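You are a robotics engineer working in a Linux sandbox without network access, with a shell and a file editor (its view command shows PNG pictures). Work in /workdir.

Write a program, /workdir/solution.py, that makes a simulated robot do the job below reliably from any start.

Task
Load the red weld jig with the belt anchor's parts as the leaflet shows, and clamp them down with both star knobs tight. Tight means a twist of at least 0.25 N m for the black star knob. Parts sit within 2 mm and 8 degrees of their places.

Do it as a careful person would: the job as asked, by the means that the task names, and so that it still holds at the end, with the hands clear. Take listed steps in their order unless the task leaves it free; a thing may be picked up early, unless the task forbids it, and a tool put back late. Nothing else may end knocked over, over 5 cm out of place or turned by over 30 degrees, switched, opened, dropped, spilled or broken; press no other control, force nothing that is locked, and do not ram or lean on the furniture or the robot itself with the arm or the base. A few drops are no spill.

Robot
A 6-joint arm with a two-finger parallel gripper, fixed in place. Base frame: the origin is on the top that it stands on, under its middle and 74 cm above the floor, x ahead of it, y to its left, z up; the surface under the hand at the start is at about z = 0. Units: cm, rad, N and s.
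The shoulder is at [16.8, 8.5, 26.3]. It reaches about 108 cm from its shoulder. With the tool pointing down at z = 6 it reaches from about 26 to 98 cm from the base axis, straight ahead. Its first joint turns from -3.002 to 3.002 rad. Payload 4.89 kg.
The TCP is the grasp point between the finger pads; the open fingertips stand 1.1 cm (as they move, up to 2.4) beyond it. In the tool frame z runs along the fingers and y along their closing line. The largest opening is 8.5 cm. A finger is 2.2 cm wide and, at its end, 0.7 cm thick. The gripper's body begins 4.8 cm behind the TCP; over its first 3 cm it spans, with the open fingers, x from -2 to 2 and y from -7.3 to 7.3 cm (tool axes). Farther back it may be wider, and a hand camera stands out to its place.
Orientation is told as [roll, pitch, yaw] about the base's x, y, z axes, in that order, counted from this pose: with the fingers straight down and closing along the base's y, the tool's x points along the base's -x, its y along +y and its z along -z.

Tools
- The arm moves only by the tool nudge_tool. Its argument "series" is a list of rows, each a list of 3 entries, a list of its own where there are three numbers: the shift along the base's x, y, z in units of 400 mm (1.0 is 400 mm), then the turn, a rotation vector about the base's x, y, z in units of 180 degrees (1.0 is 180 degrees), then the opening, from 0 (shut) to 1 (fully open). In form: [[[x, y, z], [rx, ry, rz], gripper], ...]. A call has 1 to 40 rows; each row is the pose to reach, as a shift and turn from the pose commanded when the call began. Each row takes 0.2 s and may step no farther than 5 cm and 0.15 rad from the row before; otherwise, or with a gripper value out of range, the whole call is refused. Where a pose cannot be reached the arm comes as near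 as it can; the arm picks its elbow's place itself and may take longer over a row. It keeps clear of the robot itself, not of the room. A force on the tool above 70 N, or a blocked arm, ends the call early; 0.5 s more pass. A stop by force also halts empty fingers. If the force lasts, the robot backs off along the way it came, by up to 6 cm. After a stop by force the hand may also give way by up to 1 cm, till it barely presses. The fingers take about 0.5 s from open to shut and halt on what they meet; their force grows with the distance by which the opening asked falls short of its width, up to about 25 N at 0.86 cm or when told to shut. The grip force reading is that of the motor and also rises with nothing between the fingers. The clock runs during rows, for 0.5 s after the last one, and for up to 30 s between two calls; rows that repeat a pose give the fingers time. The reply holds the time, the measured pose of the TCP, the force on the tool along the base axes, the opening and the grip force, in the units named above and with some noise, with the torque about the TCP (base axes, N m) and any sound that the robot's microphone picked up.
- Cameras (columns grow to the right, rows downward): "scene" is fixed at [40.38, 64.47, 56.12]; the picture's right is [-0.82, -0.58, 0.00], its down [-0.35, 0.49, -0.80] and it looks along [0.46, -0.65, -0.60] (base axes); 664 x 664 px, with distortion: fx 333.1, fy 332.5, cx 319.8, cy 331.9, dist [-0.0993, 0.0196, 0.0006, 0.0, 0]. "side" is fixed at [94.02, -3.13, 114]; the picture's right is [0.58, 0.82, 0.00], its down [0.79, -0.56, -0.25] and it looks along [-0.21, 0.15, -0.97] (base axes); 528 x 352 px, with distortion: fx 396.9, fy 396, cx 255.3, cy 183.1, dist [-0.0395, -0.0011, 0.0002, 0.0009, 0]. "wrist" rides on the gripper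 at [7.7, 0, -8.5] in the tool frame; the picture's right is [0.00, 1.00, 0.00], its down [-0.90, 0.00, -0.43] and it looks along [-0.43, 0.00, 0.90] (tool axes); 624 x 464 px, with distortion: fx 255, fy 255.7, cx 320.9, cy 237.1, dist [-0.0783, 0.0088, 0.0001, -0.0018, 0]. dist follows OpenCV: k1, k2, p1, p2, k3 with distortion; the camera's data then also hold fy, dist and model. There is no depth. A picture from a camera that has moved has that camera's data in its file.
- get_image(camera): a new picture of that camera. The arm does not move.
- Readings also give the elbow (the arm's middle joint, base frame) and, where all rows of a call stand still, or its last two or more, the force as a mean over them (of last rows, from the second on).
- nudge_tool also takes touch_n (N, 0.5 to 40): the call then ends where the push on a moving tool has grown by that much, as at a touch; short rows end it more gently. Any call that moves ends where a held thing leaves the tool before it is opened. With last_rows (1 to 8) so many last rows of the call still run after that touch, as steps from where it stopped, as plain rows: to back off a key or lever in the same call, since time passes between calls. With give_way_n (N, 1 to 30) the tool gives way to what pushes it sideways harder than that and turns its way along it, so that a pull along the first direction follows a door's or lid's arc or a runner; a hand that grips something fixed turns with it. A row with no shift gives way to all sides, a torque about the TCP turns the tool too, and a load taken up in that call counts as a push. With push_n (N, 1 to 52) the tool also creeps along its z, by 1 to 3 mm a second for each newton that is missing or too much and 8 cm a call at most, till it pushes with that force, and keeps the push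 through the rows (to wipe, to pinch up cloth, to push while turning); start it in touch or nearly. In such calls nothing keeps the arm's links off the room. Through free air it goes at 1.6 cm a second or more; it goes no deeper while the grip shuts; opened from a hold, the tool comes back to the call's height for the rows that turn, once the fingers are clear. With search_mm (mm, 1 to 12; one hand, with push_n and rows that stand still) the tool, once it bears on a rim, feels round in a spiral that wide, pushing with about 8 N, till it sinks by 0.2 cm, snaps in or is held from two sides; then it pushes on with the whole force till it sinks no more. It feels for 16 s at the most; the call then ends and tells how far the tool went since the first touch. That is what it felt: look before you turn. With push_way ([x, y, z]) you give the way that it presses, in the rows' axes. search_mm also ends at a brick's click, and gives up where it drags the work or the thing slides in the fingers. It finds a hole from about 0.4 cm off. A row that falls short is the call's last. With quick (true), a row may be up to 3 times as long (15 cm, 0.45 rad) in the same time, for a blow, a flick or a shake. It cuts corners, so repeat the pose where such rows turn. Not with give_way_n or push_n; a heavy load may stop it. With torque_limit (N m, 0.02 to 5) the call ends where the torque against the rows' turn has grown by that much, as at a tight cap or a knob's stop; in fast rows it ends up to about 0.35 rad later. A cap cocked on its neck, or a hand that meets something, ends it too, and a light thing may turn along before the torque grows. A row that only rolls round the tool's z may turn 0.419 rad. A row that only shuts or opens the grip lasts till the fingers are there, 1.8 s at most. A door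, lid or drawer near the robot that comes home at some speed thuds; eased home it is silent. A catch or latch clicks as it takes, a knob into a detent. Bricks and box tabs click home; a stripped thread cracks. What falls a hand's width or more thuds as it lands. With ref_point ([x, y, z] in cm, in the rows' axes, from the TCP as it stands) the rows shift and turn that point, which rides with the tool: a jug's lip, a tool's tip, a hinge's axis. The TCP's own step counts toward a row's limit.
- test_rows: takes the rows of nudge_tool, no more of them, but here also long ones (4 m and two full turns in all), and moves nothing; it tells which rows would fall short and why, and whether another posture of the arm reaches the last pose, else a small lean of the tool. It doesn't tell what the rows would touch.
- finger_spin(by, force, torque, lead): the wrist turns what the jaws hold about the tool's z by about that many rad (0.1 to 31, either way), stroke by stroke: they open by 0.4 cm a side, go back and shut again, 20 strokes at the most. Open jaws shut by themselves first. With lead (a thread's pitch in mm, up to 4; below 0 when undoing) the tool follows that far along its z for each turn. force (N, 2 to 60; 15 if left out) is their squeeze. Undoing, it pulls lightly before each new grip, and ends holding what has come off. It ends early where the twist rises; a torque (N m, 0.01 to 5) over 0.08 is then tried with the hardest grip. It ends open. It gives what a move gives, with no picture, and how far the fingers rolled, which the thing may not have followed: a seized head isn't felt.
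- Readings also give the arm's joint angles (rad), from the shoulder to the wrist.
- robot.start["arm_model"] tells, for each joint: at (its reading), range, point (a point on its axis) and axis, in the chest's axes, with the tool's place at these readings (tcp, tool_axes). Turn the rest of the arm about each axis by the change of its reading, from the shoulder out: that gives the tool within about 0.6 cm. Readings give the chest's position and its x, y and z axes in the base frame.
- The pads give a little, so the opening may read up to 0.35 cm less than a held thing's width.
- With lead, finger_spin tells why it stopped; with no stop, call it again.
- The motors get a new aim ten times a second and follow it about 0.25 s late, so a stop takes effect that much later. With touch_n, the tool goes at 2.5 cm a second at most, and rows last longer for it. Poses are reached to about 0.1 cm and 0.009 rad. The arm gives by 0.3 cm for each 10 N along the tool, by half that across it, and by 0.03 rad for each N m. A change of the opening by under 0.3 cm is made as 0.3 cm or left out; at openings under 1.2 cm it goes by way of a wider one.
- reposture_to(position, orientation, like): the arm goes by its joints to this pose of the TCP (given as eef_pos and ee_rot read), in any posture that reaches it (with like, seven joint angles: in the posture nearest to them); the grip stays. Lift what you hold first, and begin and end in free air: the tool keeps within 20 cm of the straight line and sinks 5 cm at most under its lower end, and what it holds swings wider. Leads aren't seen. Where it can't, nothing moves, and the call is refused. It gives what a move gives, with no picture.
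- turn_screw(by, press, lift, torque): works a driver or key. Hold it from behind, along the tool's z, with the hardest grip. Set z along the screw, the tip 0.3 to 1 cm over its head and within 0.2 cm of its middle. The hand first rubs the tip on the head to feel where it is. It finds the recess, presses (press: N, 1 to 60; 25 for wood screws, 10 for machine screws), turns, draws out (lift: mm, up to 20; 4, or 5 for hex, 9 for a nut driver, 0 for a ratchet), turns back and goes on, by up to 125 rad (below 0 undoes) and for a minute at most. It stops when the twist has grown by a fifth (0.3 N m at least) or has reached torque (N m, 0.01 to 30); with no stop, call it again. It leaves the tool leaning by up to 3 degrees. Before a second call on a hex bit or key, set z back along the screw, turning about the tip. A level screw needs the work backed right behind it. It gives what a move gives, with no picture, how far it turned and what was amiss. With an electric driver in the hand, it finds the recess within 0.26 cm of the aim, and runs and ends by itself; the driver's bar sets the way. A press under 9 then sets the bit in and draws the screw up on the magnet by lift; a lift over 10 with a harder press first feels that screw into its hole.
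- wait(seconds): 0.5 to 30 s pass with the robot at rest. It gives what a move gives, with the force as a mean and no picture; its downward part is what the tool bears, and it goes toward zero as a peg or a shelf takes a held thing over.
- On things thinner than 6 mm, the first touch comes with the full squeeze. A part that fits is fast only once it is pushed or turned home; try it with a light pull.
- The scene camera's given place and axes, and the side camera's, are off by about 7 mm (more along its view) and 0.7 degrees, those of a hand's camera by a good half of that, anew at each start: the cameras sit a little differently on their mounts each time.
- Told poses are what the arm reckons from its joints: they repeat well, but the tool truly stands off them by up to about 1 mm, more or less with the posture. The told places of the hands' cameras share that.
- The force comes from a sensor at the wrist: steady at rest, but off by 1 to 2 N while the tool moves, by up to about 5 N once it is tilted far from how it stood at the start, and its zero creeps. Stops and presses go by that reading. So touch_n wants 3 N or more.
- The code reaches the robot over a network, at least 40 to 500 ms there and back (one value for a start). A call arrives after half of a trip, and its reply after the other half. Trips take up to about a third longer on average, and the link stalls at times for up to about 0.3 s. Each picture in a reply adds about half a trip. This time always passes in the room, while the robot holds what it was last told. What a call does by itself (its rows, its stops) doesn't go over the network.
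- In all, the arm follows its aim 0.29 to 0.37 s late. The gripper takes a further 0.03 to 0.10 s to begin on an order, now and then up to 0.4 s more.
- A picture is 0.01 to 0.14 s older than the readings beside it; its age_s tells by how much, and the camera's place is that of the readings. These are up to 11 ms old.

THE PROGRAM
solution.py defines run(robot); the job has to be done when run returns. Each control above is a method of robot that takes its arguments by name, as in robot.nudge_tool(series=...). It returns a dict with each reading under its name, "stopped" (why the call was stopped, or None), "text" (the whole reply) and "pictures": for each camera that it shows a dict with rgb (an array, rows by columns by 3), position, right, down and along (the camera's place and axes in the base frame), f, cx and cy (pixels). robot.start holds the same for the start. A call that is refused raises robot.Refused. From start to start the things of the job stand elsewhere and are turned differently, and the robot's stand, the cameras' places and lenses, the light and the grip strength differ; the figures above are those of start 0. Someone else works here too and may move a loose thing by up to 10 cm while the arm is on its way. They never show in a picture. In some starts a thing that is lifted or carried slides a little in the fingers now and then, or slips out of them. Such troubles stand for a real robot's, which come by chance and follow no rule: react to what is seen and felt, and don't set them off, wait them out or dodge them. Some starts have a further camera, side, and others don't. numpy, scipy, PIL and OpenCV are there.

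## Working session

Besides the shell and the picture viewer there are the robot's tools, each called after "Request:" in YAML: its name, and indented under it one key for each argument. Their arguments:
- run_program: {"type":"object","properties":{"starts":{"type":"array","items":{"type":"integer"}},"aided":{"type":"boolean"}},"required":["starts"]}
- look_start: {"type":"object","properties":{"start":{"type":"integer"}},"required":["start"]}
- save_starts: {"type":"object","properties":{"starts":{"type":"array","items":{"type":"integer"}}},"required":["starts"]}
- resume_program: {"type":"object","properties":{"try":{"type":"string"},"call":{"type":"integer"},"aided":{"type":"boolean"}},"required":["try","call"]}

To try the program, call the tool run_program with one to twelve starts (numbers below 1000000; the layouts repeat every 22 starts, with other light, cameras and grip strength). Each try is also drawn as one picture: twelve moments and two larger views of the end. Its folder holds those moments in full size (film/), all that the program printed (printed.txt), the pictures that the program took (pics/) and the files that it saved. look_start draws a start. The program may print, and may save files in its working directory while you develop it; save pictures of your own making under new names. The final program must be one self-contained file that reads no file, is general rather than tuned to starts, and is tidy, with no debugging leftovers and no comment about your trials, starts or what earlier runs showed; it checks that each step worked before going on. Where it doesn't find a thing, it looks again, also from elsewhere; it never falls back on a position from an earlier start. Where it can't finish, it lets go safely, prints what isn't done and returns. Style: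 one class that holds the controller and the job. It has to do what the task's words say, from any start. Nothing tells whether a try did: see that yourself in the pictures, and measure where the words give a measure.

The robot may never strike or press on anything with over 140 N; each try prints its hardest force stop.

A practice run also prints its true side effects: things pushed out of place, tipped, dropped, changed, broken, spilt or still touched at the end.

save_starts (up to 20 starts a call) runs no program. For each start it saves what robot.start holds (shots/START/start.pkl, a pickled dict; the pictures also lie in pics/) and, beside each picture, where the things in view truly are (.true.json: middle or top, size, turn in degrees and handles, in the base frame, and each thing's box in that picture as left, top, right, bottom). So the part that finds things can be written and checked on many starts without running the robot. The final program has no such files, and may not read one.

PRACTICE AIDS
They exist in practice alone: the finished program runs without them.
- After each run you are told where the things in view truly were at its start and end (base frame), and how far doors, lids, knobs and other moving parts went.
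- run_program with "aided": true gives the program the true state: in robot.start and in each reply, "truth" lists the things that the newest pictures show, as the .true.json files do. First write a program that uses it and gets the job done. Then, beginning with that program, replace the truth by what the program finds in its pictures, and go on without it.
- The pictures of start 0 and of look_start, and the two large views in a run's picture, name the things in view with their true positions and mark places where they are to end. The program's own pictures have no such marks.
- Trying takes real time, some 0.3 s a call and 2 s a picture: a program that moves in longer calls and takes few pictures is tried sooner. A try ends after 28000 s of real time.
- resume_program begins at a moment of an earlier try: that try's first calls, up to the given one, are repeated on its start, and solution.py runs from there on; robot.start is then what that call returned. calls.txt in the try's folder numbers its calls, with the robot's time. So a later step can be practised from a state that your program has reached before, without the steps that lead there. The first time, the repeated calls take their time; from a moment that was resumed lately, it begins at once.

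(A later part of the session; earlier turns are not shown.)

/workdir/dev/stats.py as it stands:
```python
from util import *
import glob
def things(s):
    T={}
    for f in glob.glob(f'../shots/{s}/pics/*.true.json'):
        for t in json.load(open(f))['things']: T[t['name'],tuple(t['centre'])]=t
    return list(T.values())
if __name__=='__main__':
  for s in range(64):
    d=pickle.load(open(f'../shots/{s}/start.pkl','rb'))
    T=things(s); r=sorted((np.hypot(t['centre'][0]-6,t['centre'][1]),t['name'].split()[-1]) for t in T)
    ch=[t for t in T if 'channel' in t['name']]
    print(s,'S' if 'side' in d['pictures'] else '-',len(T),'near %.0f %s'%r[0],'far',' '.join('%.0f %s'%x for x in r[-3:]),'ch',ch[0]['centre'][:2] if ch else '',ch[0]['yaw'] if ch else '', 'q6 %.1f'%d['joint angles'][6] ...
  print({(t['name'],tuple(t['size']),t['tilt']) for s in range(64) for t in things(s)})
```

```bash
cd /workdir/dev; cat src/45_detect.py src/50_plan.py
```

```text
LEAST_MERIT, SURE_MERIT = 0.3, 0.35


def find_leaflet(views, jig, tint):
    """The leaflet's place behind the jig, from its pale margin against the wood, or None."""
    slope = [(0.53 * t, 0.85 * t) for t in np.linspace(1, 28, 10)]
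    along = np.linspace(-20, 20, 15)
    on = [(x, 0.3, 0.5) for x in along] + [(s * 20.2, *at) for s in SIDES for at in slope]
    off = [(x, -1, 0) for x in along] + [(s * 22.2, *at) for s in SIDES for at in [(-1, 0), (0, 0), *slope]]
    guesses = [jig @ pose(x, y, 0, yaw) for x in range(-16, 17) for y in np.arange(10, 29, 0.7)
               for yaw in np.arange(-0.35, 0.36, 0.035)]
    points = np.array([apply(guess, on + off) for guess in guesses], np.float32)
    merit = 0
    for view in views:
        level, red, blue = cv2.split(view.colours - np.float32([np.median(view.colours[view.free, 0]), *tint]))
        paper = np.where((blue - red > 0.15) & (red < 0) & (level > -0.4), 1, -1) * view.free
        votes = sample(paper, pixels(view, points))
        merit += votes[:, :len(on)].sum(1) - votes[:, len(on):].sum(1)
    place, support = fit_resting(views, LEAFLET, guesses[merit.argmax()], (8, 6, 4, 3, 2, 2), spread=(2, 2, 0.1))
    return place if support > 0.25 else None


def ramp(values, low, high):
    return np.clip((values - low) / (high - low), 0, 1)


def silhouette(view, body, place):
    return outline(view, body.solids, inv(view.camera) @ place) > 0


def grown(mask, width):
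    return cv2.dilate(mask.astype(np.uint8), np.ones((2 * width + 1,) * 2, np.uint8)) > 0


def read_bench(view, tint, jig, fixtures):
    """Notes where the view shows the bench top, and how much each pixel there looks like a part."""
    view.fixtures = fixtures
    covered = outline(view, [BENCH], inv(view.camera) @ jig) == 0
    for body, place in fixtures:
        covered |= silhouette(view, body, place)
    covered = covered.astype(np.uint8)
    centres, radii = arm_spheres(joints_for(view.tool, False))
    for centre, radius in zip(apply(inv(view.camera), centres), radii):
        if centre[2] > radius + 4:
            ball = centre + 1.15 * radius * unit(rod(0, 0, 1, -0.6, 0.6).corners)
            fill(covered, project(view, ball), 1)
    view.bench = view.free & ~grown(covered, 2)
    level, red, blue = cv2.split(view.colours - np.float32([0, *tint]))
    wooden = view.bench & (abs(red) < 0.07) & (abs(blue) < 0.09)
    for _ in range(3):
        sums = cv2.resize(np.dstack([level * wooden, wooden]), None, fx=1 / 4, fy=1 / 4, interpolation=cv2.INTER_AREA)
        sums = cv2.GaussianBlur(sums, (0, 0), 3) + 0.02 * cv2.GaussianBlur(sums, (0, 0), 12) + 1e-9
        shade = level - cv2.resize(sums[..., 0] / sums[..., 1], level.shape[::-1])
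        wooden &= shade > -0.17
    copper = ramp(red, 0.07, 0.2) * ramp(blue + 1.8 * red, -0.15, 0.05)
    yellow = ramp(-blue, 0.12, 0.35) * (1 - copper) * ramp(shade, -1.9, -1.3)
    plain = (1 - copper) * (1 - yellow)
    neutral = ramp(blue - red, 0.08, 0.28)
    glare = 0.8 * ramp(shade, 0.14, 0.3)
    view.looks = {
        "copper": np.maximum(copper, glare * (1 - yellow) * (1 - neutral)),
        "yellow": np.maximum(yellow, glare * (1 - copper) * (1 - neutral) * ramp(-blue, 0, 0.1)),
        "ring": plain * np.maximum(neutral, ramp(-shade, 0.5, 0.9)) * cv2.dilate(neutral * ramp(shade, -1.2, -0.7), np.ones((9, 9))),
        "steel": plain * np.maximum(neutral, 0.7 * ramp(-shade, 0.1, 0.45)) * ramp(shade, -2.2, -1.0),
        "black": plain * np.maximum(neutral * ramp(-shade, 0.1, 0.5), ramp(-shade, 0.35, 0.9))}


def coloured(kind, place):
    """The part's colour and the shape that shows it: a standing tube's side only mirrors the bench."""
    if kind == "tube" and place[2, 2] > 0.9:
        return Record(colour="ring", body=TUBE_TOP)
    return Record(colour=COLOURS[kind], body=SHAPES[kind])


def best_overlays(view, kind, rest, evidence, blob):
    """Slides the part's outline over a blob at each yaw: the best few as (gain, place)."""
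    body = coloured(kind, rest).body
    corners = apply(rest, body.corners)
    height = corners[:, 2].mean()
    period = 2 * np.pi / (REPEATS[kind] if rest[2, 2] > 0.9 else 1)
    count = int(period * min(norm(corners[:, :2], axis=1).max(), 7) / 0.65) or 1
    rows, columns = np.nonzero(blob)
    anchor = on_plane(view, [columns.mean(), rows.mean()], height)
    found = []
    for yaw in np.arange(count) * period / count:
        place = pose(*anchor[:2], 0, yaw) @ rest
        outlines = [pixels(view, apply(place, solid.corners)) for solid in body.solids]
        corner = np.floor(np.vstack(outlines).min(0))
        size = (np.vstack(outlines).max(0) - corner + 2).astype(int)
        if size.max() > 600:
            continue
        template = np.zeros(size[::-1], np.float32)
        for uv in outlines:
            fill(template, uv - corner, 1)
        if template.sum() > 4 * len(rows):
            continue
        low = np.array([columns.min(), rows.min()]) - size * 2 // 3
        span = np.array([np.ptp(columns), np.ptp(rows)]) + size * 4 // 3 + 2
        window = cv2.warpAffine(evidence, np.float32([[1, 0, -low[0]], [0, 1, -low[1]]]), span)
        _, gain, _, at = cv2.minMaxLoc(cv2.matchTemplate(window, template, cv2.TM_CCORR))
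        middle = on_plane(view, pixels(view, anchor) + low + at - corner, height)
        found.append((gain, pose(*middle[:2], 0, yaw) @ rest))
    peaks = [each for k, each in enumerate(found) if each[0] >= max(found[k - 1][0], found[(k + 1) % len(found)][0])]
    return sorted(peaks, key=lambda each: -each[0])[:4]


def propose(view, kinds, taken, toppled):
    """Rough (kind, place) guesses for the blobs that no known part accounts for."""
    tries = [(kind, rest) for kind in kinds
             for rest in [np.eye(4), *[lying(kind, down) for down, _ in TOPPLES[kind] if toppled]]]
    guesses = []
    for colour in sorted({coloured(*each).colour for each in tries}):
        evidence = np.float32((2 * view.looks[colour] - 1) * (view.bench & ~taken))
        for _ in range(3):
            solid = cv2.morphologyEx(np.uint8(evidence > 0.1), cv2.MORPH_OPEN, np.ones((3, 3), np.uint8))
            count, labels, stats, middles = cv2.connectedComponentsWithStats(solid)
            for label in range(1, count):
                per_cm = view.focal / apply(inv(view.camera), on_plane(view, middles[label], 1))[2]
                if per_cm < 3.5 or stats[label, cv2.CC_STAT_AREA] < 1.3 * per_cm ** 2:
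                    continue
                found = [(gain, kind, place) for kind, rest in tries if coloured(kind, rest).colour == colour
                         for gain, place in best_overlays(view, kind, rest, evidence, labels == label)]
                if not found:
                    evidence[labels == label] = 0
                    continue
                most, kind, place = max(found, key=lambda each: each[0])
                guesses += [each[1:] for each in found if each[0] >= 0.75 * most]
                evidence[grown(silhouette(view, SHAPES[kind], place), 2)] = 0
    return guesses


def in_sight(view, body, place, taken):
    """The share of the body's edges that the view shows against the bare bench."""
    points = apply(inv(view.camera) @ place, body.points)
    return np.mean(sample(view.bench & ~taken, project(view, points)) & (points[:, 2] > 3))


def likeness(view, kind, place, taken):
    """How well the part's outline fits a blob of its colour, from 0 to 1."""
    mask = silhouette(view, SHAPES[kind], place)
    width = int(0.5 * view.focal / norm(place[:3, 3] - view.camera[:3, 3]))
    inside = silhouette(view, coloured(kind, place).body, place) & view.bench & ~taken
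    around = grown(mask, width + 2) & ~grown(mask, 1) & view.bench & ~taken
    looks = view.looks[coloured(kind, place).colour]
    return looks[inside].sum() / (inside.sum() + 3) - looks[around].sum() / (around.sum() + 3)


def covered_by(view, parts):
    mask = np.zeros(view.free.shape, bool)
    for part in parts:
        mask |= silhouette(view, SHAPES[part.kind], part.place)
    return grown(mask, 2)


def same_place(kind, one, other, slack=0.7):
    """Whether two poses put the part's body in the same place."""
    corners = SHAPES[kind].corners
    return norm(apply(one, corners)[:, None] - apply(other, corners), axis=2).min(1).max() < slack


def overlap(one, other):
    """Whether two parts would share the same room."""
    return norm((one.place - other.place)[:2, 3]) < 1.5 or any(
        distance(SHAPES[a.kind].planes, apply(inv(a.place) @ b.place, SHAPES[b.kind].points)).min() < -0.1
        for a, b in ((one, other), (other, one)))


def examine(views, taken, kind, place):
    """Fits a guess to the views that show it: the part with its merit, or None if none shows it."""
    body = SHAPES[kind]
    shares = np.array([in_sight(view, body, place, mask) for view, mask in zip(views, taken)])
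    if shares.max() < 0.45:
        return None
    seeing = [(view, mask) for view, mask, share in zip(views, taken, shares) if share > 0.3]

    def match(at):
        return np.average([likeness(view, kind, at, mask) for view, mask in seeing], weights=shares[shares > 0.3])

    if match(place) < 0.2:
        return Record(kind=kind, place=place, merit=0.0)
    covers = views[0].fixtures
    place, support = fit_resting([view for view, _ in seeing], body, place, covers=covers)
    if len(seeing) > 1:
        support = np.mean([fit_resting([view], body, place, (2, 1.5), covers, (0.1, 0.1, 0.02))[1]
                           for view, _ in seeing])
    return Record(kind=kind, place=place, merit=support * match(place), seen=shares.sum())


def find_parts(views, wanted, known, toppled=False):
    """Seeks parts of the wanted kinds (a list with repeats) beside the known ones."""
    taken = [covered_by(view, known) for view in views]
    guesses = []
    for view, mask in zip(views, taken):
        for kind, place in propose(view, sorted(set(wanted)), mask, toppled):
            if not any(kind == other and same_place(kind, place, at) for other, at in guesses):
                guesses.append((kind, place))
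    candidates = [examine(views, taken, *guess) for guess in guesses]
    candidates = [part for part in candidates if part and part.merit > LEAST_MERIT]
    wanted, found = list(wanted), []
    for part in sorted(candidates, key=lambda part: -part.merit * part.seen ** 0.15):
        if part.kind in wanted and not any(overlap(part, other) for other in found + known):
            wanted.remove(part.kind)
            found.append(part)
    return found


def is_gone(view, part, others):
    """Whether the view shows the part's place without the part."""
    taken = covered_by(view, others)
    return (in_sight(view, SHAPES[part.kind], part.place, taken) > 0.7
            and norm((view.camera - part.place)[:3, 3]) < 45 and likeness(view, part.kind, part.place, taken) < 0.25)


def fit_hold(view, mount, grip):
    """The held part's pose in the tool's frame, and how well the view bears it out."""
    pivot = pose(0, 0, fingertip(grip.width) - 0.6)

    def slid(x, start):
        return pivot @ twist(x) @ inv(pivot) @ start

    def fit(start, reaches, spread):
        x, support = fit_edges([view], SHAPES[grip.kind], lambda x: [inv(mount) @ slid(x, start)], spread, reaches)
        return slid(x, start), support

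    kept = fit(grip.hold, (3, 2, 2, 1.5), (0.05, 0.05, 0.02, 0.002, 0.004, 0.004))
    slides = [(0, 0, 0)] + [(x, z, pitch) for x in (-0.35, 0.35) for z in (0, 0.4) for pitch in (-0.15, 0, 0.15)]
    if kept[1] < 0.6:
        slides += [(x, z, pitch) for x in (-0.8, 0, 0.8) for z in (0, 0.8) for pitch in (-0.4, -0.2, 0, 0.2, 0.4)]
    moved = max((fit(slid([x, 0, z, 0, pitch, 0], grip.hold), (6, 4, 3, 2, 2, 1.5), (0.3, 0.06, 0.3, 0.005, 0.1, 0.02))
                 for x, z, pitch in slides), key=lambda each: each[1])
    return moved if moved[1] > kept[1] + 0.08 else kept
# ----------------------------------------------------------------------------------------------
# Planning moves and grips
# ----------------------------------------------------------------------------------------------

LEANS = sorted({s * lean for lean in (0, 0.15, 0.3, 0.42, 0.54, 0.66, 0.78, 0.9, 1.02) for s in SIDES})
DETOUR = 2.0
STAND_OFF = 9.0
HOVER = 11.0


def obstacle(body, place):
    """A body at its place, ready for distance tests."""
    points = apply(place, np.vstack([body.points, body.corners]))
    return Record(points=points, planes=body.planes @ inv(place), low=points.min(0), high=points.max(0))


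def clearance(one, others, enough):
    """The distance of one obstacle from the others, or enough if it is more."""
    least = enough
    for other in others:
        if (other.low - enough < one.high).all() and (one.low - enough < other.high).all():
            for a, b in ((one, other), (other, one)):
                near = a.points[((a.points > b.low - enough) & (a.points < b.high + enough)).all(1)]
                if len(near):
                    least = min(least, distance(b.planes, near).min())
    return least


def hand_at(tool, gap):
    return obstacle(hand_shape(round(gap, 1)), tool)


def ball_distance(thing, centres):
    """The distance of each point from a convex obstacle."""
    planes = thing.planes[0]
    sides = centres @ planes[:, :3].T + planes[:, 3]
    lengths = sides.max(1)
    beside = (distance(thing.planes, centres - lengths[:, None] * planes[sides.argmax(1), :3]) > 0.01) & (lengths < 8)
    lengths[beside] = cdist(centres[beside], thing.points).min(1, initial=np.inf)
    return lengths


def arm_is_clear(tool, room):
    """Whether the arm reaches the pose with room to spare from the furniture and from itself."""
    joints = joints_for(tool)
    if joints is None:
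        return False
    centres, radii = arm_spheres(joints)
    if (centres[:, 2] - radii).min() < 5.0:
        return False
    if any((ball_distance(thing, centres) - radii).min() < 1.0 for thing in room.furniture):
        return False
    if (distance(room.stand.planes, centres[-15:]) - radii[-15:]).min() < 2.0:
        return False
    hand = apply(tool, hand_shape(FULL_GAP).corners)
    return (cdist(hand, centres[:28]) - radii[:28]).min() > 1.5


def is_free(tool, gap, room, things, held=None, margin=1.2):
    """Whether arm, hand and held part keep the margin from everything at this pose."""
    if not arm_is_clear(tool, room):
        return False
    movers = [hand_at(tool, gap)] + ([obstacle(SHAPES[held.kind], tool @ held.hold)] if held else [])
    return all(mover.low[2] > margin and clearance(mover, room.fixed + things, margin) >= margin
               for mover in movers)


def straight(start, goal, step=3.0):
    """Poses along a straight line; the last is the goal."""
    turn, shift = rotation_vector(goal @ inv(start)), (goal - start)[:3, 3]
    count = int(max(norm(shift) / step, norm(turn) / 0.1)) + 1
    return [shifted(twist([0, 0, 0, *turn * share]) @ shifted(start, -start[:3, 3]), start[:3, 3] + shift * share)
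            for share in np.arange(1, count + 1) / count]


def swing(start, goal):
    """Poses along an even motion of all joints; the last is the goal."""
    first, last = joints_for(start, False), joints_for(goal, False)
    fine = [arm_chain(joints)[3] for joints in np.linspace(first, last, 17)]
    count = int(16 * max(max(norm((a - b)[:3, 3]) / 4.2, norm(rotation_vector(a @ inv(b))) / 0.135)
                         for a, b in zip(fine, fine[1:]))) + 1
    return [arm_chain(joints)[3] for joints in np.linspace(first, last, count + 1)[1:-1]] + [goal]


def raised(tool, height, outward=0.0):
    out = unit(tool[:3, 3] * [1, 1, 0] - SHOULDER * [1, 1, 0])
    return shifted(tool, UP * max(height - tool[2, 3], 0) + outward * out)


def route(start, goal, gap, room, things, held):
    """A free way between two poses, or None."""
    for margin in (1.5, 0.7):
        for height in (0, 17, 24, 32, 40):
            for leave, arrive in ((0, 0), (8, 0), (0, 8), (-8, 0), (0, -8), (8, 8), (8, -8), (-8, 8)):
                first, last = raised(start, height, leave), raised(goal, height, arrive)
                if joints_for(last) is None or (height and joints_for(first) is None):
                    continue
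                path = [*straight(start, first), *swing(first, last), *straight(last, goal)]
                away = [tool for tool in path if min(norm((tool - end)[:3, 3]) for end in (start, goal)) > 1
                        or min(norm(rotation_vector(tool @ inv(end))) for end in (start, goal)) > 0.1]
                if all(is_free(tool, gap, room, things, held, margin) for tool in away):
                    return path
    return None


@lru_cache(maxsize=None)
def leaning_pad(width, depth, lean):
    """The tool's pose that centres the pads' lowest depth over the origin, their lowest edge at z = 0."""
    tool = tilt(0, lean) @ POINT_DOWN
    x, back = np.meshgrid(np.linspace(-1.1, 1.1, 23), np.linspace(0, 3, 31))
    pad = apply(tool, np.column_stack([x.ravel(), 0 * x.ravel(), fingertip(width) - back.ravel()]))
    lowest = pad[:, 2].min()
    return shifted(tool, [-pad[pad[:, 2] < lowest + depth, 0].mean(), 0, -lowest])


def grips(kind, place):
    """The ways to take a part where it lies, the likeliest first."""
    top = apply(place, SHAPES[kind].corners)[:, 2].max()
    upright = place[2, 2] > 0.9
    options = []
    for faces in PINCHES[kind]:
        if abs(place[2, :3] @ faces.line) > 0.1:
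            continue
        depths = faces.depths if upright else sorted({min(depth, top - 0.2) for depth in (0.8, 1.1, 1.5, 2.2)})[::-1]
        slides = {s * slide for slide in (faces.slides if upright else (0, 0.4, 0.8, 1.3, 2, 3)) for s in SIDES}
        skews = [skew for skew in np.arange(-5, 6) * 0.2 if abs(skew) < faces.skew * upright + 0.01]
        for (rank, depth), slide, lean, skew in product(enumerate(depths), sorted(slides), LEANS, skews):
            cost = faces.cost + 0.1 * rank + 0.3 * bool(slide) + 0.2 * abs(slide) + 2 * abs(lean) + 0.3 * bool(lean)
            options.append((cost + DETOUR * bool(skew) + 1.5 * abs(skew), faces, depth, slide, lean, skew))
    for cost, faces, depth, slide, lean, skew in sorted(options, key=lambda option: option[0]):
        line = place[:3, :3] @ faces.line
        middle = apply(place, faces.middle) + slide * np.cross(UP, line)
        for flip in (0, np.pi):
            frame = pose(*middle[:2], max(top - depth, 0.2), np.arctan2(-line[0], line[1]) + flip + skew)
            hold = inv(frame @ leaning_pad(faces.width, depth, lean)) @ place
            yield Record(kind=kind, hold=hold, width=faces.width, skew=skew, cost=cost)


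def contact_area(grip):
    """How much of the less covered pad lies on the part."""
    x, back = np.meshgrid(np.linspace(-1.05, 1.05, 15), np.linspace(0.07, 3, 21))
    pads = [np.column_stack([x.ravel(), np.full(x.size, s * (grip.width / 2 - 0.1)), fingertip(grip.width) - back.ravel()])
            for s in SIDES]
    return 0.022 * min((distance(SHAPES[grip.kind].planes, apply(inv(grip.hold), pad)) < 0).sum() for pad in pads)


def way_down(grip, place):
    """How the tool stands as it sets the part down at the origin, if toppled then nearer to upright."""
    left = turns_to_right(grip.kind, place)
    if left == 0:
        return Record(tool=grounded(grip.kind, place) @ inv(grip.hold), cost=0.0)
    down, line, best = -place[2, :3], grip.hold[1, :3], None
    for goal, count in rests(grip.kind):
        angle = np.arccos(np.clip(goal @ down, -1, 1))
        if count < left and abs(goal @ line) < 0.1 and angle < 2.45:
            turned = place @ twist([0, 0, 0, *unit(np.cross(goal, down)) * min(angle, 1.7)])
            tool = grounded(grip.kind, turned) @ inv(grip.hold)
            corners = apply(tool, hand_shape(round(grip.width, 1)).corners)
            fall = max(0.15 - corners[:, 2].min(), 0.7 - corners[32:, 2].min(), 0)
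            cost = 3 * count + 6 * fall + 2 * np.arccos(np.clip(-tool[2, 2], -1, 1))
            if fall < 1.2 and -tool[2, 2] > 0.35 and (best is None or cost < best.cost):
                best = Record(tool=shifted(tool, UP * fall), cost=cost)
    area = contact_area(grip) if best else 0
    return Record(tool=best.tool, cost=best.cost + 1.5 / area) if area > 0.25 else None


def way_out(grip, part, room, things):
    """How the hand best comes to a part on the bench and leaves with it: opening, direction, cost."""
    tool = part.place @ inv(grip.hold)
    if not arm_is_clear(tool, room):
        return None
    near, body = room.fixed + things, SHAPES[part.kind]
    itself = obstacle(body, part.place)
    shut = clearance(hand_at(tool, grip.width), near, 0.8)
    span = grip.width / np.cos(grip.skew) + 2.2 * np.tan(abs(grip.skew))
    if part.kind in ("nut", "knob"):
        span = min(span, 2 * norm(body.corners[:, :2], axis=1).max())
    for play in (1.8, 1.3, 0.9):
        gap = min(span + play, FULL_GAP)
        hand = hand_at(tool, gap)
        if shut < 0.15 or hand.low[2] < 0.1 or clearance(hand, near, 0.2) < 0.15 or clearance(hand, [itself], 0.3) < 0.25:
            continue
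        for way in (-tool[:3, 2], UP):
            if not is_free(shifted(tool, way * STAND_OFF), gap, room, things):
                continue
            steps = [way * length for length in (0, 1, 2, 3, 4.5, 6.5)]
            hands = min(clearance(hand_at(shifted(tool, step), gap), near, 0.8) for step in steps)
            load = min(clearance(obstacle(body, shifted(part.place, step)), near, 0.3) for step in steps)
            if hands >= 0.15 and load >= min(0.3, clearance(itself, near, 0.3) - 0.02):
                return Record(gap=gap, way=way, cost=1.8 - play + 2 * (0.8 - min(shut, hands)))
    return None


def way_in(grip, target, room, things):
    """How the held part best goes to its place in the jig: its pose there, the opening to let go with, cost."""
    repeats = REPEATS[grip.kind]
    places = [target @ pose(yaw=2 * np.pi * k / repeats) for k in range(repeats)]
    tools = [place @ inv(grip.hold) for place in places]
    if grip.skew or (grip.kind == "knob" and tools[0][2, 2] > -0.99):
        return None
    best = None
    for place, tool in sorted(zip(places, tools), key=lambda each: abs(joints_for(each[1], False)[5])):
        turn = 0.05 * abs(joints_for(tool, False)[5])
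        if (best and turn >= best.cost) or not all(
                arm_is_clear(shifted(tool, UP * rise), room) for rise in (0, HOVER - place[2, 3])):
            continue
        for play in (1.2, 0.7):
            gap, spare = min(grip.width + play, FULL_GAP), 0.5
            for rise, opening in ((0, gap), (0, grip.width), (1, gap), (2.5, gap), (4.5, gap)):
                if spare > 0.12:
                    spare = clearance(hand_at(shifted(tool, UP * rise), opening), room.fixed + things, spare)
            cost = 0.5 * (1.2 - play) + 2 * (0.5 - spare) + turn
            if spare > 0.12 and (best is None or cost < best.cost):
                best = Record(place=place, gap=gap, cost=cost)
    return best


def choose_grip(part, target, room, things):
    """The best grip for a part; one that cannot go straight into the jig costs a detour."""
    best = None
    for grip in grips(part.kind, part.place):
        if best and grip.cost >= best.cost - 0.2:
            break
        grip.down = way_down(grip, part.place)
        if grip.down is None or not arm_is_clear(part.place @ inv(grip.hold), room):
            continue
        entry = way_in(grip, target, room, things) if target is not None and part.place[2, 2] > 0.9 else None
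        grip.direct = entry is not None
        grip.cost += entry.cost if entry else DETOUR * (not grip.skew) + grip.down.cost
        if best is None or grip.cost < best.cost:
            grip.lift = way_out(grip, part, room, things)
            if grip.lift and (best is None or grip.cost + grip.lift.cost < best.cost):
                grip.cost += grip.lift.cost
                best = grip
    return best


def make_room(jig=None, leaflet=None):
    """The things that stay where they are, as far as they are known."""
    stand, furniture = obstacle(STAND, np.eye(4)), [obstacle(POLE, np.eye(4))]
    furniture += [obstacle(body, place) for body, place in ((PEGBOARD, jig), (EASEL, leaflet)) if place is not None]
    return Record(stand=stand, furniture=furniture,
                  fixed=[stand, *furniture] + ([] if jig is None else [obstacle(JIG, jig)]))


def descent(kind, place):
    """The part's poses in the jig's frame from above down to its seat, in short steps where it may touch."""
    steps, height, seat = [], HOVER, place[2, 3] - 0.12
    while height > seat:
        aside = 0.12 if kind == "bracket" and height > 5.5 else 0.0
        steps.append(shifted(place, [0, aside, height - place[2, 3]]))
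        wary = height < seat + 0.7 or any(-0.6 < height - entry < 0.65 for entry in ENTRIES[kind])
        height -= 0.15 if wary else 0.45
    return [*steps, shifted(place, -0.12 * UP)]


def parking_spots(grip, origin, jig, room, things):
    """Tool poses that set the held part down on a free spot in easy reach, the best first."""
    size = norm(grounded(grip.kind, grip.down.tool @ grip.hold)[:2, :3] @ SHAPES[grip.kind].corners.T, axis=0).max()
    rim = np.vstack([thing.points[::3] for thing in things + room.fixed])[:, :2]
    spots = apply(jig, [(x, y, 0) for x in range(-46, 47, 2) for y in range(-16, 21, 2)])
    spare = cdist(spots[:, :2], rim).min(1) - size
    radius = norm(spots[:, :2] - SHOULDER[:2], axis=1)
    costs = (0.5 * np.maximum(6 - spare, 0) + 0.1 * np.maximum(abs(radius - 58) - 18, 0)
             + 0.02 * norm((spots - origin)[:, :2], axis=1))
    gap = min(grip.lift.gap + 1, FULL_GAP)
    for k in np.argsort(costs):
        if spare[k] > 1.0 and 32 < radius[k] < 86:
            for turn in (0, 0.5, -0.5, 1.0, -1.0, 1.6, -1.6, 2.3, -2.3, 3.1):
                tool = pose(*spots[k], turn) @ grip.down.tool
                if (arm_is_clear(tool, room) and is_free(shifted(tool, UP * STAND_OFF), FULL_GAP, room, things)
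                        and clearance(obstacle(SHAPES[grip.kind], tool @ grip.hold), room.fixed, 1.0) >= 1.0
                        and all(clearance(hand_at(shifted(tool, UP * rise), gap), room.fixed + things, 1.0) >= 1.0
                                for rise in (0, 3, 6))):
                    yield tool
```

```bash
cd /workdir/dev; cat src/60_job.py src/90_debug.py; cat ds.py top1.py plan1.py
```

```text
# ----------------------------------------------------------------------------------------------
# The controller and the job
# ----------------------------------------------------------------------------------------------

SURVEY = ((-36, 8), (-30, -10), (0, -10), (30, -10), (36, 8), (0, 8))
OUTSKIRTS = ((-48, -12), (-45, 22), (-25, 12), (0, -20), (25, 12), (45, 22), (48, -12), (-32, 36), (32, 36))
TOUCH = 7.0
RETRIES = ((0, 0), (0, 0), (0, 0.12), (0, -0.12), (0.15, 0), (-0.15, 0))


class Trouble(Exception):
    """A step did not work."""


class JigLoader:
    """Finds the parts with the hand's camera and loads them into the jig one by one."""

    def __init__(self, robot):
        self.robot = robot
        self.reading = robot.start
        self.told_mount = inv(self.tool) @ camera_pose(robot.start["pictures"]["wrist"])
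        self.mount = self.told_mount
        self.gap = FULL_GAP
        self.jig = self.leaflet = self.tint = self.held = None
        self.room = make_room(None, None)
        self.loose, self.loaded = [], []

    # Moving

    @property
    def tool(self):
        frame = pose(*self.reading["eef_pos"])
        frame[:3, :3] = Rotation.from_euler("xyz", self.reading["ee_rot"]).as_matrix()
        return frame @ POINT_DOWN

    def things(self, but=None):
        return [obstacle(SHAPES[part.kind], part.place) for part in self.loose + self.loaded if part is not but]

    def follow(self, path, **guard):
        """Runs the tool through the poses; tells whether it came to the last one."""
        opening = 0.0 if self.held else self.gap / FULL_GAP
        for first in range(0, len(path), 40):
            stretch, start = path[first:first + 40], self.tool
            rows = [[((step - start)[:3, 3] / 40).tolist(), (rotation_vector(step @ inv(start)) / np.pi).tolist(),
                     opening] for step in stretch]
            self.reading = self.robot.nudge_tool(series=rows, **guard)
            if self.reading["stopped"] or norm((self.tool - stretch[-1])[:3, 3]) > 0.5:
                return False
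        return True

    def move(self, path):
        if not self.follow([*path, path[-1]]):
            raise Trouble("the arm stopped on its way")

    def set_gap(self, gap):
        self.gap = gap
        self.follow([self.tool])

    def travel(self, goal, gap=None):
        """Goes to a pose by a free way."""
        widest = self.held.width if self.held else max(self.gap, gap or 0)
        path = route(self.tool, goal, widest, self.room, self.things(), self.held)
        if path is None:
            raise Trouble("there is no free way")
        self.gap = gap or self.gap
        self.move(path)

    # Looking

    def fixtures(self):
        return [(JIG, self.jig), (EASEL, self.leaflet), (STAND, np.eye(4))]

    def look(self):
        picture = self.robot.get_image(camera="wrist")["pictures"]["wrist"]
        tool = camera_pose(picture) @ inv(self.told_mount)
        view = make_view(picture, tool, self.mount, self.reading["finger_gap"])
        if self.leaflet is not None:
            read_bench(view, self.tint, self.jig, self.fixtures())
        return view

    def look_at(self, point, span, yaws=np.arange(12) * np.pi / 6, leans=(0.1, -0.1, 0.3, -0.3, 0.5, -0.5, 0.7, -0.7)):
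        """A view of the point from this far, or None if the arm can't get one."""
        now, options = joints_for(self.tool, False), []
        blockers = [thing.planes for thing in (self.room.stand, *self.room.furniture)]
        for yaw, (rank, lean) in product(yaws, enumerate(leans)):
            tool = pose(yaw=yaw) @ tilt(0, lean) @ POINT_DOWN
            tool = shifted(tool, point - apply(tool @ self.mount, span * unit(np.array([0, -0.2, 1]))))
            options.append((0.15 * abs(joints_for(tool, False) - now).sum() + 0.25 * rank, tool))
        things = self.things()
        for _, tool in sorted(options, key=lambda option: option[0]):
            eye = (tool @ self.mount)[:3, 3]
            if (is_free(tool, FULL_GAP, self.room, things, margin=2.0)
                    and not any(hidden(planes, point[None] + UP, eye)[0] for planes in blockers)):
                self.travel(tool, FULL_GAP)
                return self.look()
        return None

    def find_bench(self):
        """Finds the jig and the leaflet, fits the camera's mount, and returns views of the bench."""
        self.travel(raised(self.tool, 45, 6), FULL_GAP)
        for turn in (0, -0.6, 0.5, -1.1):
            self.travel(pose(*SHOULDER[:2], 0, turn) @ pose(54, -8, 56) @ tilt(0, 0.3) @ POINT_DOWN)
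            overview = self.look()
            self.tint = wood_tint(overview)
            self.jig = find_jig(overview, self.tint)
            if self.jig is not None:
                break
        else:
            raise Trouble("the jig is not in sight")
        self.room = make_room(self.jig, None)
        yaws = sorted(yaw_of(self.jig) + np.arange(4) * np.pi / 2,
                      key=lambda yaw: joints_for(pose(*self.jig[:2, 3], 18, yaw) @ POINT_DOWN, False)[5])
        middle = apply(self.jig, [0, -1, 2])
        views = [self.look_at(middle, 27, (yaw, yaw - 0.3, yaw + 0.3), (0, 0.2, -0.2)) for yaw in yaws]
        views = self.fit_mount([overview, *filter(None, views)])
        leaflet = find_leaflet(views, self.jig, self.tint)
        if leaflet is None:
            raise Trouble("the leaflet is not in sight")
        self.leaflet, self.room = leaflet, make_room(self.jig, leaflet)
        survey = list(filter(None, (self.look_at(apply(self.jig, [*spot, 0]), 38) for spot in SURVEY)))
        self.fit_mount(views + survey)
        self.leaflet = fit_resting(views + survey, LEAFLET, leaflet)[0]
        self.room = make_room(self.jig, self.leaflet)
        for view in survey:
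            read_bench(view, self.tint, self.jig, self.fixtures())
        return survey

    def fit_mount(self, views):
        self.mount, self.jig, support = calibrate(views, self.mount, self.jig)
        if support < 0.4:
            raise Trouble("the views of the jig do not agree")
        for view in views:
            view.camera = view.tool @ self.mount
        return views

    def missing(self):
        kinds = [kind for kind, _ in PLAN]
        for part in self.loose + self.loaded:
            kinds.remove(part.kind)
        return kinds

    def update(self, views):
        """Forgets the parts that have gone from their places and adds those that are newly in sight."""
        for part in list(self.loose):
            others = [other for other in self.loose if other is not part]
            if is_gone(views[-1], part, others):
                self.loose = others
        if self.missing():
            self.loose += find_parts(views, self.missing(), self.loose)

    def search(self, kind, around=None):
        """Looks over the bench, first round a point, till a missing part of this kind shows."""
        spots = [apply(self.jig, [*spot, 0]) for spot in SURVEY + OUTSKIRTS]
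        if around is not None:
            spots = [around, around] + sorted(spots, key=lambda spot: norm(spot - around))
        count, views = self.missing().count(kind), []
        for number, spot in enumerate(spots):
            if not count or self.missing().count(kind) < count:
                return
            view = self.look_at(spot, 32, np.pi * (number + np.linspace(0, 1, 6, endpoint=False)))
            if view:
                views = [*views[-2:], view]
                self.update(views)

    # Taking and setting down

    def plan_pick(self, kind, target):
        """The part of this kind that is best to take, with its grip."""
        if not any(part.kind == kind for part in self.loose):
            self.search(kind)
        parts = [part for part in self.loose if part.kind == kind]
        if not parts:
            raise Trouble(f"no {kind} is in sight")
        plans = [(part, choose_grip(part, target, self.room, self.things(but=part))) for part in parts]
        plans = [plan for plan in plans if plan[1]]
        if not plans:
            raise Trouble(f"the {kind} cannot be gripped")
        return min(plans, key=lambda plan: plan[1].cost)

    def pick(self, part, grip):
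        """Takes a part up from the bench; tells whether it is in the hand."""
        way = grip.lift.way
        self.travel(shifted(part.place @ inv(grip.hold), way * STAND_OFF), max(grip.lift.gap, 3.0))
        view = self.look()
        others = [other for other in self.loose if other is not part]
        seen = examine([view], [covered_by(view, others)], part.kind, part.place)
        if seen is None or seen.merit < SURE_MERIT:
            self.loose = others
            self.search(part.kind, part.place[:3, 3] * [1, 1, 0])
            return False
        part.place = seen.place
        self.update([view])
        grip.lift = way_out(grip, part, self.room, self.things(but=part))
        if grip.lift is None:
            return False
        tool, way, self.gap = part.place @ inv(grip.hold), grip.lift.way, grip.lift.gap
        above = shifted(tool, way * STAND_OFF)
        self.move([*straight(self.tool, above), *straight(above, shifted(tool, way * 5))])
        if not self.follow([*straight(self.tool, tool, 0.4), tool], touch_n=TOUCH):
            self.move(straight(self.tool, above, 1.5))
            return False
        self.held, self.loose = grip, [other for other in self.loose if other is not part]
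        grip.tool = self.tool
        self.follow([self.tool])
        self.follow([self.tool] * 2)
        self.move([*straight(self.tool, shifted(tool, way), 0.4), *straight(shifted(tool, way), above, 2)])
        return True

    def let_go(self, gap, way):
        """Opens the fingers a little and draws the hand back."""
        self.held = None
        self.set_gap(gap)
        start = self.tool
        clear = shifted(start, way * 2)
        self.move([*straight(start, clear, 0.7), *straight(clear, shifted(start, way * STAND_OFF), 2.5)])

    def park(self):
        """Sets the held part down on a free spot in easy reach, to take it anew."""
        grip = self.held
        for tool in parking_spots(grip, self.jig, self.room, self.things()):
            self.travel(shifted(tool, UP * STAND_OFF))
            self.move(straight(self.tool, shifted(tool, UP * 4)))
            self.follow([*straight(self.tool, shifted(tool, UP * 0.6), 0.4),
                         *straight(shifted(tool, UP * 0.6), shifted(tool, -UP * 0.05), 0.15)], touch_n=5)
            place = self.tool @ grip.hold
            self.let_go(min(grip.lift.gap + 1, FULL_GAP), UP)
            self.set_gap(FULL_GAP)
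            self.update([self.look()])
            self.search(grip.kind, place[:3, 3] * [1, 1, 0]) if not any(
                norm((part.place - place)[:2, 3]) < 6 for part in self.loose if part.kind == grip.kind) else None
            return
        raise Trouble("there is no free spot on the bench")

    # Loading

    def sight_jig(self, view):
        """The jig's place as this view shows it, so that the arm's own errors cancel."""
        covers = [(SHAPES[part.kind], part.place) for part in self.loaded]
        if self.held:
            covers.append((SHAPES[self.held.kind], view.tool @ self.held.hold))
        relative = inv(view.camera) @ self.jig
        x, support = fit_edges([view], JIG, lambda x: [relative @ pose(*x)], (0.1, 0.1, 0.05, 0.003),
                               (3, 2, 2, 1.5), covers)
        return self.jig @ pose(*x) if support > 0.4 and norm(x[:3]) < 0.4 else self.jig

    def insert(self, target):
        """Lowers the held part onto its pins; tells whether it came to its seat."""
        grip = self.held
        entry = way_in(grip, self.jig @ target, self.room, self.things())
        if entry is None:
            return False
        local = inv(self.jig) @ entry.place
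        for offset in RETRIES:
            self.travel(shifted(self.jig @ local, UP * (HOVER - local[2, 3])) @ inv(grip.hold))
            view = self.look()
            grip.hold, support = fit_hold(view, self.mount, grip)
            if support < 0.3:
                raise Trouble("the part is not in the hand")
            jig = self.sight_jig(view)
            path = [jig @ pose(*offset) @ step @ inv(grip.hold) for step in descent(grip.kind, local)]
            self.move(straight(self.tool, path[0]))
            self.follow(path[1:], touch_n=TOUCH)
            height = (inv(jig) @ self.tool @ grip.hold)[2, 3] - local[2, 3]
            if grip.kind == "knob":
                self.tighten()
            if height < 0.25 or grip.kind == "knob":
                self.let_go(entry.gap, UP)
                self.loaded.append(Record(kind=grip.kind, place=self.jig @ local))
                return True
            self.move(straight(self.tool, shifted(self.tool, UP * (HOVER - local[2, 3] - height)), 1.0))
        return False

    def tighten(self):
        for _ in range(4):
            self.reading = self.robot.finger_spin(by=25, lead=1.25, torque=0.4)
            print(self.reading["text"])
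            if self.reading["stopped"]:
                break

    def load(self, kind, target):
        for _ in range(6):
            part, grip = self.plan_pick(kind, self.jig @ target)
            if self.pick(part, grip):
                if grip.direct and self.insert(target):
                    return
                self.park()
        raise Trouble(f"the {kind} does not go in")

    def work(self):
        self.update(self.find_bench())
        for kind, target in PLAN:
            self.load(kind, target)


def run(robot):
    JigLoader(robot).work()


import pickle, time, traceback, copy
np.set_printoptions(precision=2, suppress=True, linewidth=200)
LOG = open('log.txt', 'w'); T0 = time.time(); CALLS = [0]; NV = [0]; ME = []
def log(*a):
    print('[%d t%.0f r%.0f]' % (CALLS[0], ME[0].reading.get('t', 0) if ME else 0, time.time() - T0), *a, file=LOG, flush=True)
def six(T): return '%s %s' % (T[:3, 3].round(2), (rotation_vector(T) * 57.3).round(1))
class Spy:
    def __init__(s, r): s.r = r; s.start = r.start; s.Refused = r.Refused
    def __getattr__(s, n):
        def f(**k):
            CALLS[0] += 1; o = getattr(s.r, n)(**k)
            if n != 'get_image' and (o['stopped'] or n != 'nudge_tool' or 'reach' in o['text'] or 'sound' in o['text'].lower() or 'heard' in o['text']):
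                log('  !', n, o['stopped'], '|', ' '.join(l for l in o['text'].split('\n') if not l.startswith(('joint', 'elbow', 'chest')))[:600])
            elif n == 'nudge_tool' and 'touch_n' in k: log('  guarded end F', o['ft_force'], 'gap', o['finger_gap'])
            return o
        return f
def wrapf(name, show):
    f = globals()[name]
    def g(*a, **k):
        o = f(*a, **k); show(o, *a, **k); return o
    globals()[name] = g
def overlay(view, items, name):
    im = np.clip(view.tones * 150, 0, 255).astype(np.uint8); im = cv2.resize(im, None, fx=2, fy=2, interpolation=cv2.INTER_CUBIC)
    for body, rel, col in items:
        for q in project(view, apply(rel, body.points[visible_edges(view, body, rel)[0]])): cv2.circle(im, tuple(np.rint(q * 2 + .5).astype(int)), 1, col, -1)
    cv2.imwrite('o%03d_%s.jpg' % (NV[0], name), im[..., ::-1])
def s_hold(o, view, mount, grip):
    log('  hold', grip.kind, 'sup %.2f' % o[1], 'd', (o[0] - grip.hold)[:3, 3], (rotation_vector(o[0] @ inv(grip.hold)) * 57.3).round(1), 'gap', view.gap)
    overlay(view, [(SHAPES[grip.kind], inv(mount) @ o[0], (255, 0, 0))], 'hold')
wrapf('fit_hold', s_hold)
wrapf('find_parts', lambda o, views, wanted, known: log('  find', wanted if len(wanted) < 6 else len(wanted), '->', [(p.kind, p.place[:2, 3].round(1).tolist(), round(float(p.merit), 2)) for p in o]))
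def s_ex(o, views, taken, kind, place):
    if traceback.extract_stack()[-3].name not in ('find_parts', '<listcomp>'):
        log('  seen', kind, o and ('%.2f' % o.merit, (o.place - place)[:2, 3], round(57.3 * yaw_of(o.place @ inv(place)), 1)))
        if o: overlay(views[0], [(SHAPES[kind], inv(views[0].camera) @ o.place, (255, 0, 0))], 'seen')
wrapf('examine', s_ex)
class Debug(JigLoader):
    def state(s): return {k: v for k, v in s.__dict__.items() if k not in ('robot', 'reading')}
    def look(s):
        v = JigLoader.look(s); NV[0] += 1; return v
    def load(s, kind, target):
        n = len(s.loaded); pickle.dump(s.state(), open('st%02d_c%d.pkl' % (n, CALLS[0]), 'wb'))
        if n == 0: pickle.dump(dict(jig=s.jig, leaflet=s.leaflet, parts=[(p.kind, p.place) for p in s.loose]), open('world.pkl', 'wb'))
        log('LOAD', n, kind); return JigLoader.load(s, kind, target)
    def pick(s, part, grip):
        T = part.place @ inv(grip.hold)
        log(' pick', part.kind, part.place[:2, 3], 'lean %.0f w %.1f skew %.1f gap %.1f cost %.1f' % (57.3 * np.arccos(min(1, -T[2, 2])), grip.width, grip.skew, grip.lift.gap, grip.cost), 'direct' if grip.direct else 'park')
        o = JigLoader.pick(s, part, grip); log(' picked', o, 'gap', s.reading['finger_gap'], 'F', s.reading['ft_force']); return o
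    def sight_jig(s, view):
        j = JigLoader.sight_jig(s, view); log('  jig', six(inv(s.jig) @ j)); return j
    def let_go(s, gap, way):
        if s.held: log('  let go at', six(inv(s.jig) @ s.tool @ s.held.hold), 'F', s.reading['ft_force'], 'gap %.1f' % gap)
        return JigLoader.let_go(s, gap, way)
def run(robot):
    spy = Spy(robot)
    if RESUME and 'wrist' not in robot.start.get('pictures', {}): spy.start = dict(robot.start, pictures=robot.get_image(camera='wrist')['pictures'])
    j = Debug(spy); ME.append(j)
    try:
        if RESUME:
            j.__dict__.update(pickle.load(open(RESUME, 'rb'))); CALLS[0] = int(RESUME.split('_c')[-1][:-4])
            for kind, target in PLAN[len(j.loaded):]: j.load(kind, target)
        else: j.work()
    except BaseException:
        log(traceback.format_exc()); print(traceback.format_exc()[-300:])
    log('END')
import pickle,glob,sys,numpy as np
exec(''.join(open(f).read()+'\n\n' for f in sorted(glob.glob('/workdir/dev/src/[0-5]*.py'))))
def load(s,pat='*'):
    d=glob.glob(f'/workdir/runs/00[89]_start{s}')+glob.glob(f'/workdir/runs/010_start{s}'); d=d[0]
    cal=pickle.load(open(d+'/cal.pkl','rb')); V=[]
    for f in sorted(glob.glob(d+f'/[0-9][0-9]{pat}.pkl')):
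        e=pickle.load(open(f,'rb')); v=make_view(e['p'],e['tool'],cal['mount'],e['gap']); v.name=f.split('/')[-1][:-4]; v.rgb=e['p']['rgb']; V.append(v)
    return cal,V
def pic(v): return np.clip(v.tones**2*130,0,255).astype(np.uint8)
from stats import things
KIND={'channel':'channel','doubler':'doubler','plate':'plate','block':'block','bulkhead':'bulkhead','bracket':'bracket','tube':'tube','nut':'nut','clamp':'strap'}
def truth(s):
    out=[]
    for t in things(s):
        k=KIND.get(t['name'].split()[-1])
        if not k: continue
        y=np.radians(t['yaw'])+(np.pi if k in('bracket','bulkhead') else 0)
        c=SHAPES[k].corners; m=(c.max(0)+c.min(0))/2
        out.append((k,pose(*t['centre'][:2],0,y)@pose(-m[0],-m[1])))
    return out
from ds import *
import time
w=pickle.load(open('worlds/2.pkl','rb')); room=make_room(w['jig'],w['leaflet'])
for k in SHAPES:
    for down,n in TOPPLES[k]:
        o=[]; t=time.time()
        for yaw in (0.3,2.0):
            p=Record(kind=k,place=w['jig']@pose(-28,-6,0,yaw)@lying(k,down)); g=choose_grip(p,None,room,[])
            if g is None: o.append('NONE'); continue
            a=p.place@inv(g.hold); d=g.down.tool; e=d@g.hold; sp=next(parking_spots(g,p.place[:3,3],w['jig'],room,[]),None)
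            o.append('w%.1f lean %.0f/%.0f area %.1f fall %.2f ->%d%s'%(g.width,57.3*np.arccos(-a[2,2]),57.3*np.arccos(-d[2,2]),contact_area(g),apply(e,SHAPES[k].corners)[:,2].min(),turns_to_right(k,e),'' if sp is not None else ' NOSPOT'))
        print(k,down.round(1),n,' | '.join(o),'%.0fs'%(time.time()-t))
from ds import *
import time
def simulate(w,verbose=True):
    room=make_room(w['jig'],w['leaflet']); loose=[Record(kind=k,place=p) for k,p in w['parts']]; loaded=[]; out=[]
    for k,t in PLAN:
        T=w['jig']@t; best=None
        for p in [p for p in loose if p.kind==k]:
            things=[obstacle(SHAPES[o.kind],o.place) for o in loose+loaded if o is not p]
            g=choose_grip(p,T,room,things)
            if best is None or (g and (best[0] is None or g.cost<best[0].cost)): best=g,p
        if best is None: out.append(k+' absent'); continue
        g,p=best; loose=[o for o in loose if o is not p]; loaded.append(Record(kind=k,place=T)); r=np.hypot(p.place[0,3]-6,p.place[1,3])
        if g is None: out.append('%s r%.0f NONE'%(k,r))
        elif g.cost>2.1: out.append('%s r%.0f c%.1f lean%.0f w%.1f%s'%(k,r,g.cost,np.degrees(np.arccos(min(1,-(p.place@inv(g.hold))[2,2]))),g.width,'' if g.direct else ' PARK%.1f'%g.skew))
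    return out
if __name__=='__main__':
  for s in map(int,sys.argv[1:]):
    t=time.time(); o=simulate(pickle.load(open(f'worlds/{s}.pkl','rb'))); print(s,'%.0fs'%(time.time()-t),'; '.join(o),flush=True)
```

```bash
cd /workdir/dev; timeout 560 python3 top1.py
```

```text
block [1. 0. 0.] 1 w4.4 lean 45/45 area 1.1 fall -0.00 ->0 | w4.4 lean 58/32 area 1.4 fall 0.00 ->0 1s
block [0. 1. 0.] 1 w6.2 lean 58/32 area 1.4 fall 0.00 ->0 | w6.2 lean 52/38 area 1.3 fall 0.00 ->0 1s
channel [1. 0. 0.] 1 w5.6 lean 24/66 area 4.0 fall 0.00 ->0 NOSPOT | NONE 3s
channel [0. 1. 0.] 2 w2.8 lean 38/52 area 0.7 fall 0.00 ->1 | w2.8 lean 45/45 area 1.0 fall 0.00 ->1 2s
channel [0. 0. 1.] 2 w5.6 lean 24/66 area 4.3 fall 0.00 ->1 | w5.6 lean 52/38 area 4.8 fall 0.00 ->1 5s
bracket [1. 0. 0.] 1 w0.2 lean 24/66 area 4.3 fall 0.00 ->0 NOSPOT | w0.2 lean 24/66 area 4.3 fall -0.00 ->0 NOSPOT 2s
bracket [-1. -0. -0.] 1 NONE | w0.2 lean 24/66 area 4.3 fall -0.00 ->0 NOSPOT 1s
bracket [-0. -1. -0.] 2 w0.2 lean 45/45 area 4.6 fall 0.00 ->1 | w0.2 lean 58/32 area 5.0 fall 0.00 ->1 2s
bracket [0.  0.7 0.7] 3 w4.4 lean 31/66 area 0.8 fall 0.00 ->0 NOSPOT | w4.4 lean 31/66 area 0.8 fall 0.00 ->2 NOSPOT 2s
doubler [1. 0. 0.] 1 w5.0 lean 58/32 area 5.0 fall -0.00 ->0 | w5.0 lean 24/66 area 4.3 fall -0.00 ->0 NOSPOT 3s
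doubler [0. 1. 0.] 2 w4.2 lean 45/45 area 1.0 fall 0.00 ->1 | w4.2 lean 45/45 area 1.0 fall 0.00 ->1 2s
doubler [0. 0. 1.] 2 w5.0 lean 38/52 area 4.4 fall 0.00 ->1 | w5.0 lean 58/32 area 5.0 fall 0.00 ->1 6s
bulkhead [1. 0. 0.] 1 w0.2 lean 24/66 area 4.3 fall -0.00 ->0 NOSPOT | w0.2 lean 24/66 area 4.3 fall -0.00 ->0 NOSPOT 2s
bulkhead [-1. -0. -0.] 1 NONE | w0.2 lean 24/66 area 4.3 fall -0.00 ->0 NOSPOT 2s
bulkhead [-0. -1. -0.] 2 w0.2 lean 38/52 area 4.4 fall 0.00 ->1 | w0.2 lean 52/38 area 4.8 fall 0.00 ->1 2s
bulkhead [0.  0.8 0.6] 3 w4.9 lean 38/60 area 0.8 fall 0.00 ->0 NOSPOT | NONE 1s
tube [1. 0. 0.] 1 w2.0 lean 24/66 area 1.7 fall 0.00 ->0 NOSPOT | w2.0 lean 24/66 area 1.7 fall -0.00 ->0 NOSPOT 3s
nut [1. 0. 0.] 1 w1.9 lean 24/66 area 0.9 fall 0.31 ->0 NOSPOT | w1.9 lean 24/66 area 0.9 fall 0.31 ->0 NOSPOT 2s
plate [1. 0. 0.] 1 w5.0 lean 58/32 area 1.4 fall -0.00 ->0 | w5.0 lean 24/66 area 1.9 fall 0.11 ->0 NOSPOT 3s
plate [0. 1. 0.] 2 w1.4 lean 45/45 area 1.0 fall 0.00 ->1 | w1.4 lean 45/45 area 1.0 fall 0.00 ->1 2s
plate [0. 0. 1.] 2 w5.0 lean 24/66 area 2.0 fall 0.00 ->1 | w5.0 lean 24/66 area 2.0 fall 0.00 ->1 4s
strap [1. 0. 0.] 1 w7.1 lean 24/66 area 0.7 fall 0.30 ->0 NOSPOT | w7.1 lean 24/66 area 0.7 fall 0.30 ->0 NOSPOT 1s
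strap [-1. -0. -0.] 1 NONE | w7.1 lean 24/66 area 0.7 fall 0.30 ->0 NOSPOT 1s
strap [-0. -1. -0.] 1 w2.2 lean 24/66 area 1.1 fall 0.14 ->0 NOSPOT | w2.2 lean 24/66 area 1.1 fall 0.14 ->0 NOSPOT 1s
strap [0. 0. 1.] 2 w2.2 lean 24/66 area 1.8 fall 0.00 ->1 NOSPOT | w2.2 lean 24/66 area 1.8 fall 0.00 ->1 NOSPOT 3s
knob [ 0.   0.8 -0.6] 1 w4.1 lean 0/54 area 0.6 fall -0.00 ->0 | w4.1 lean 0/54 area 0.6 fall -0.00 ->0 2s
knob [0. 1. 0.] 1 w4.1 lean 24/66 area 0.4 fall 0.00 ->0 NOSPOT | NONE 2s
knob [0. 0. 1.] 2 w4.1 lean 38/52 area 0.4 fall 0.00 ->1 | w4.1 lean 45/45 area 0.4 fall 0.00 ->1 11s
```

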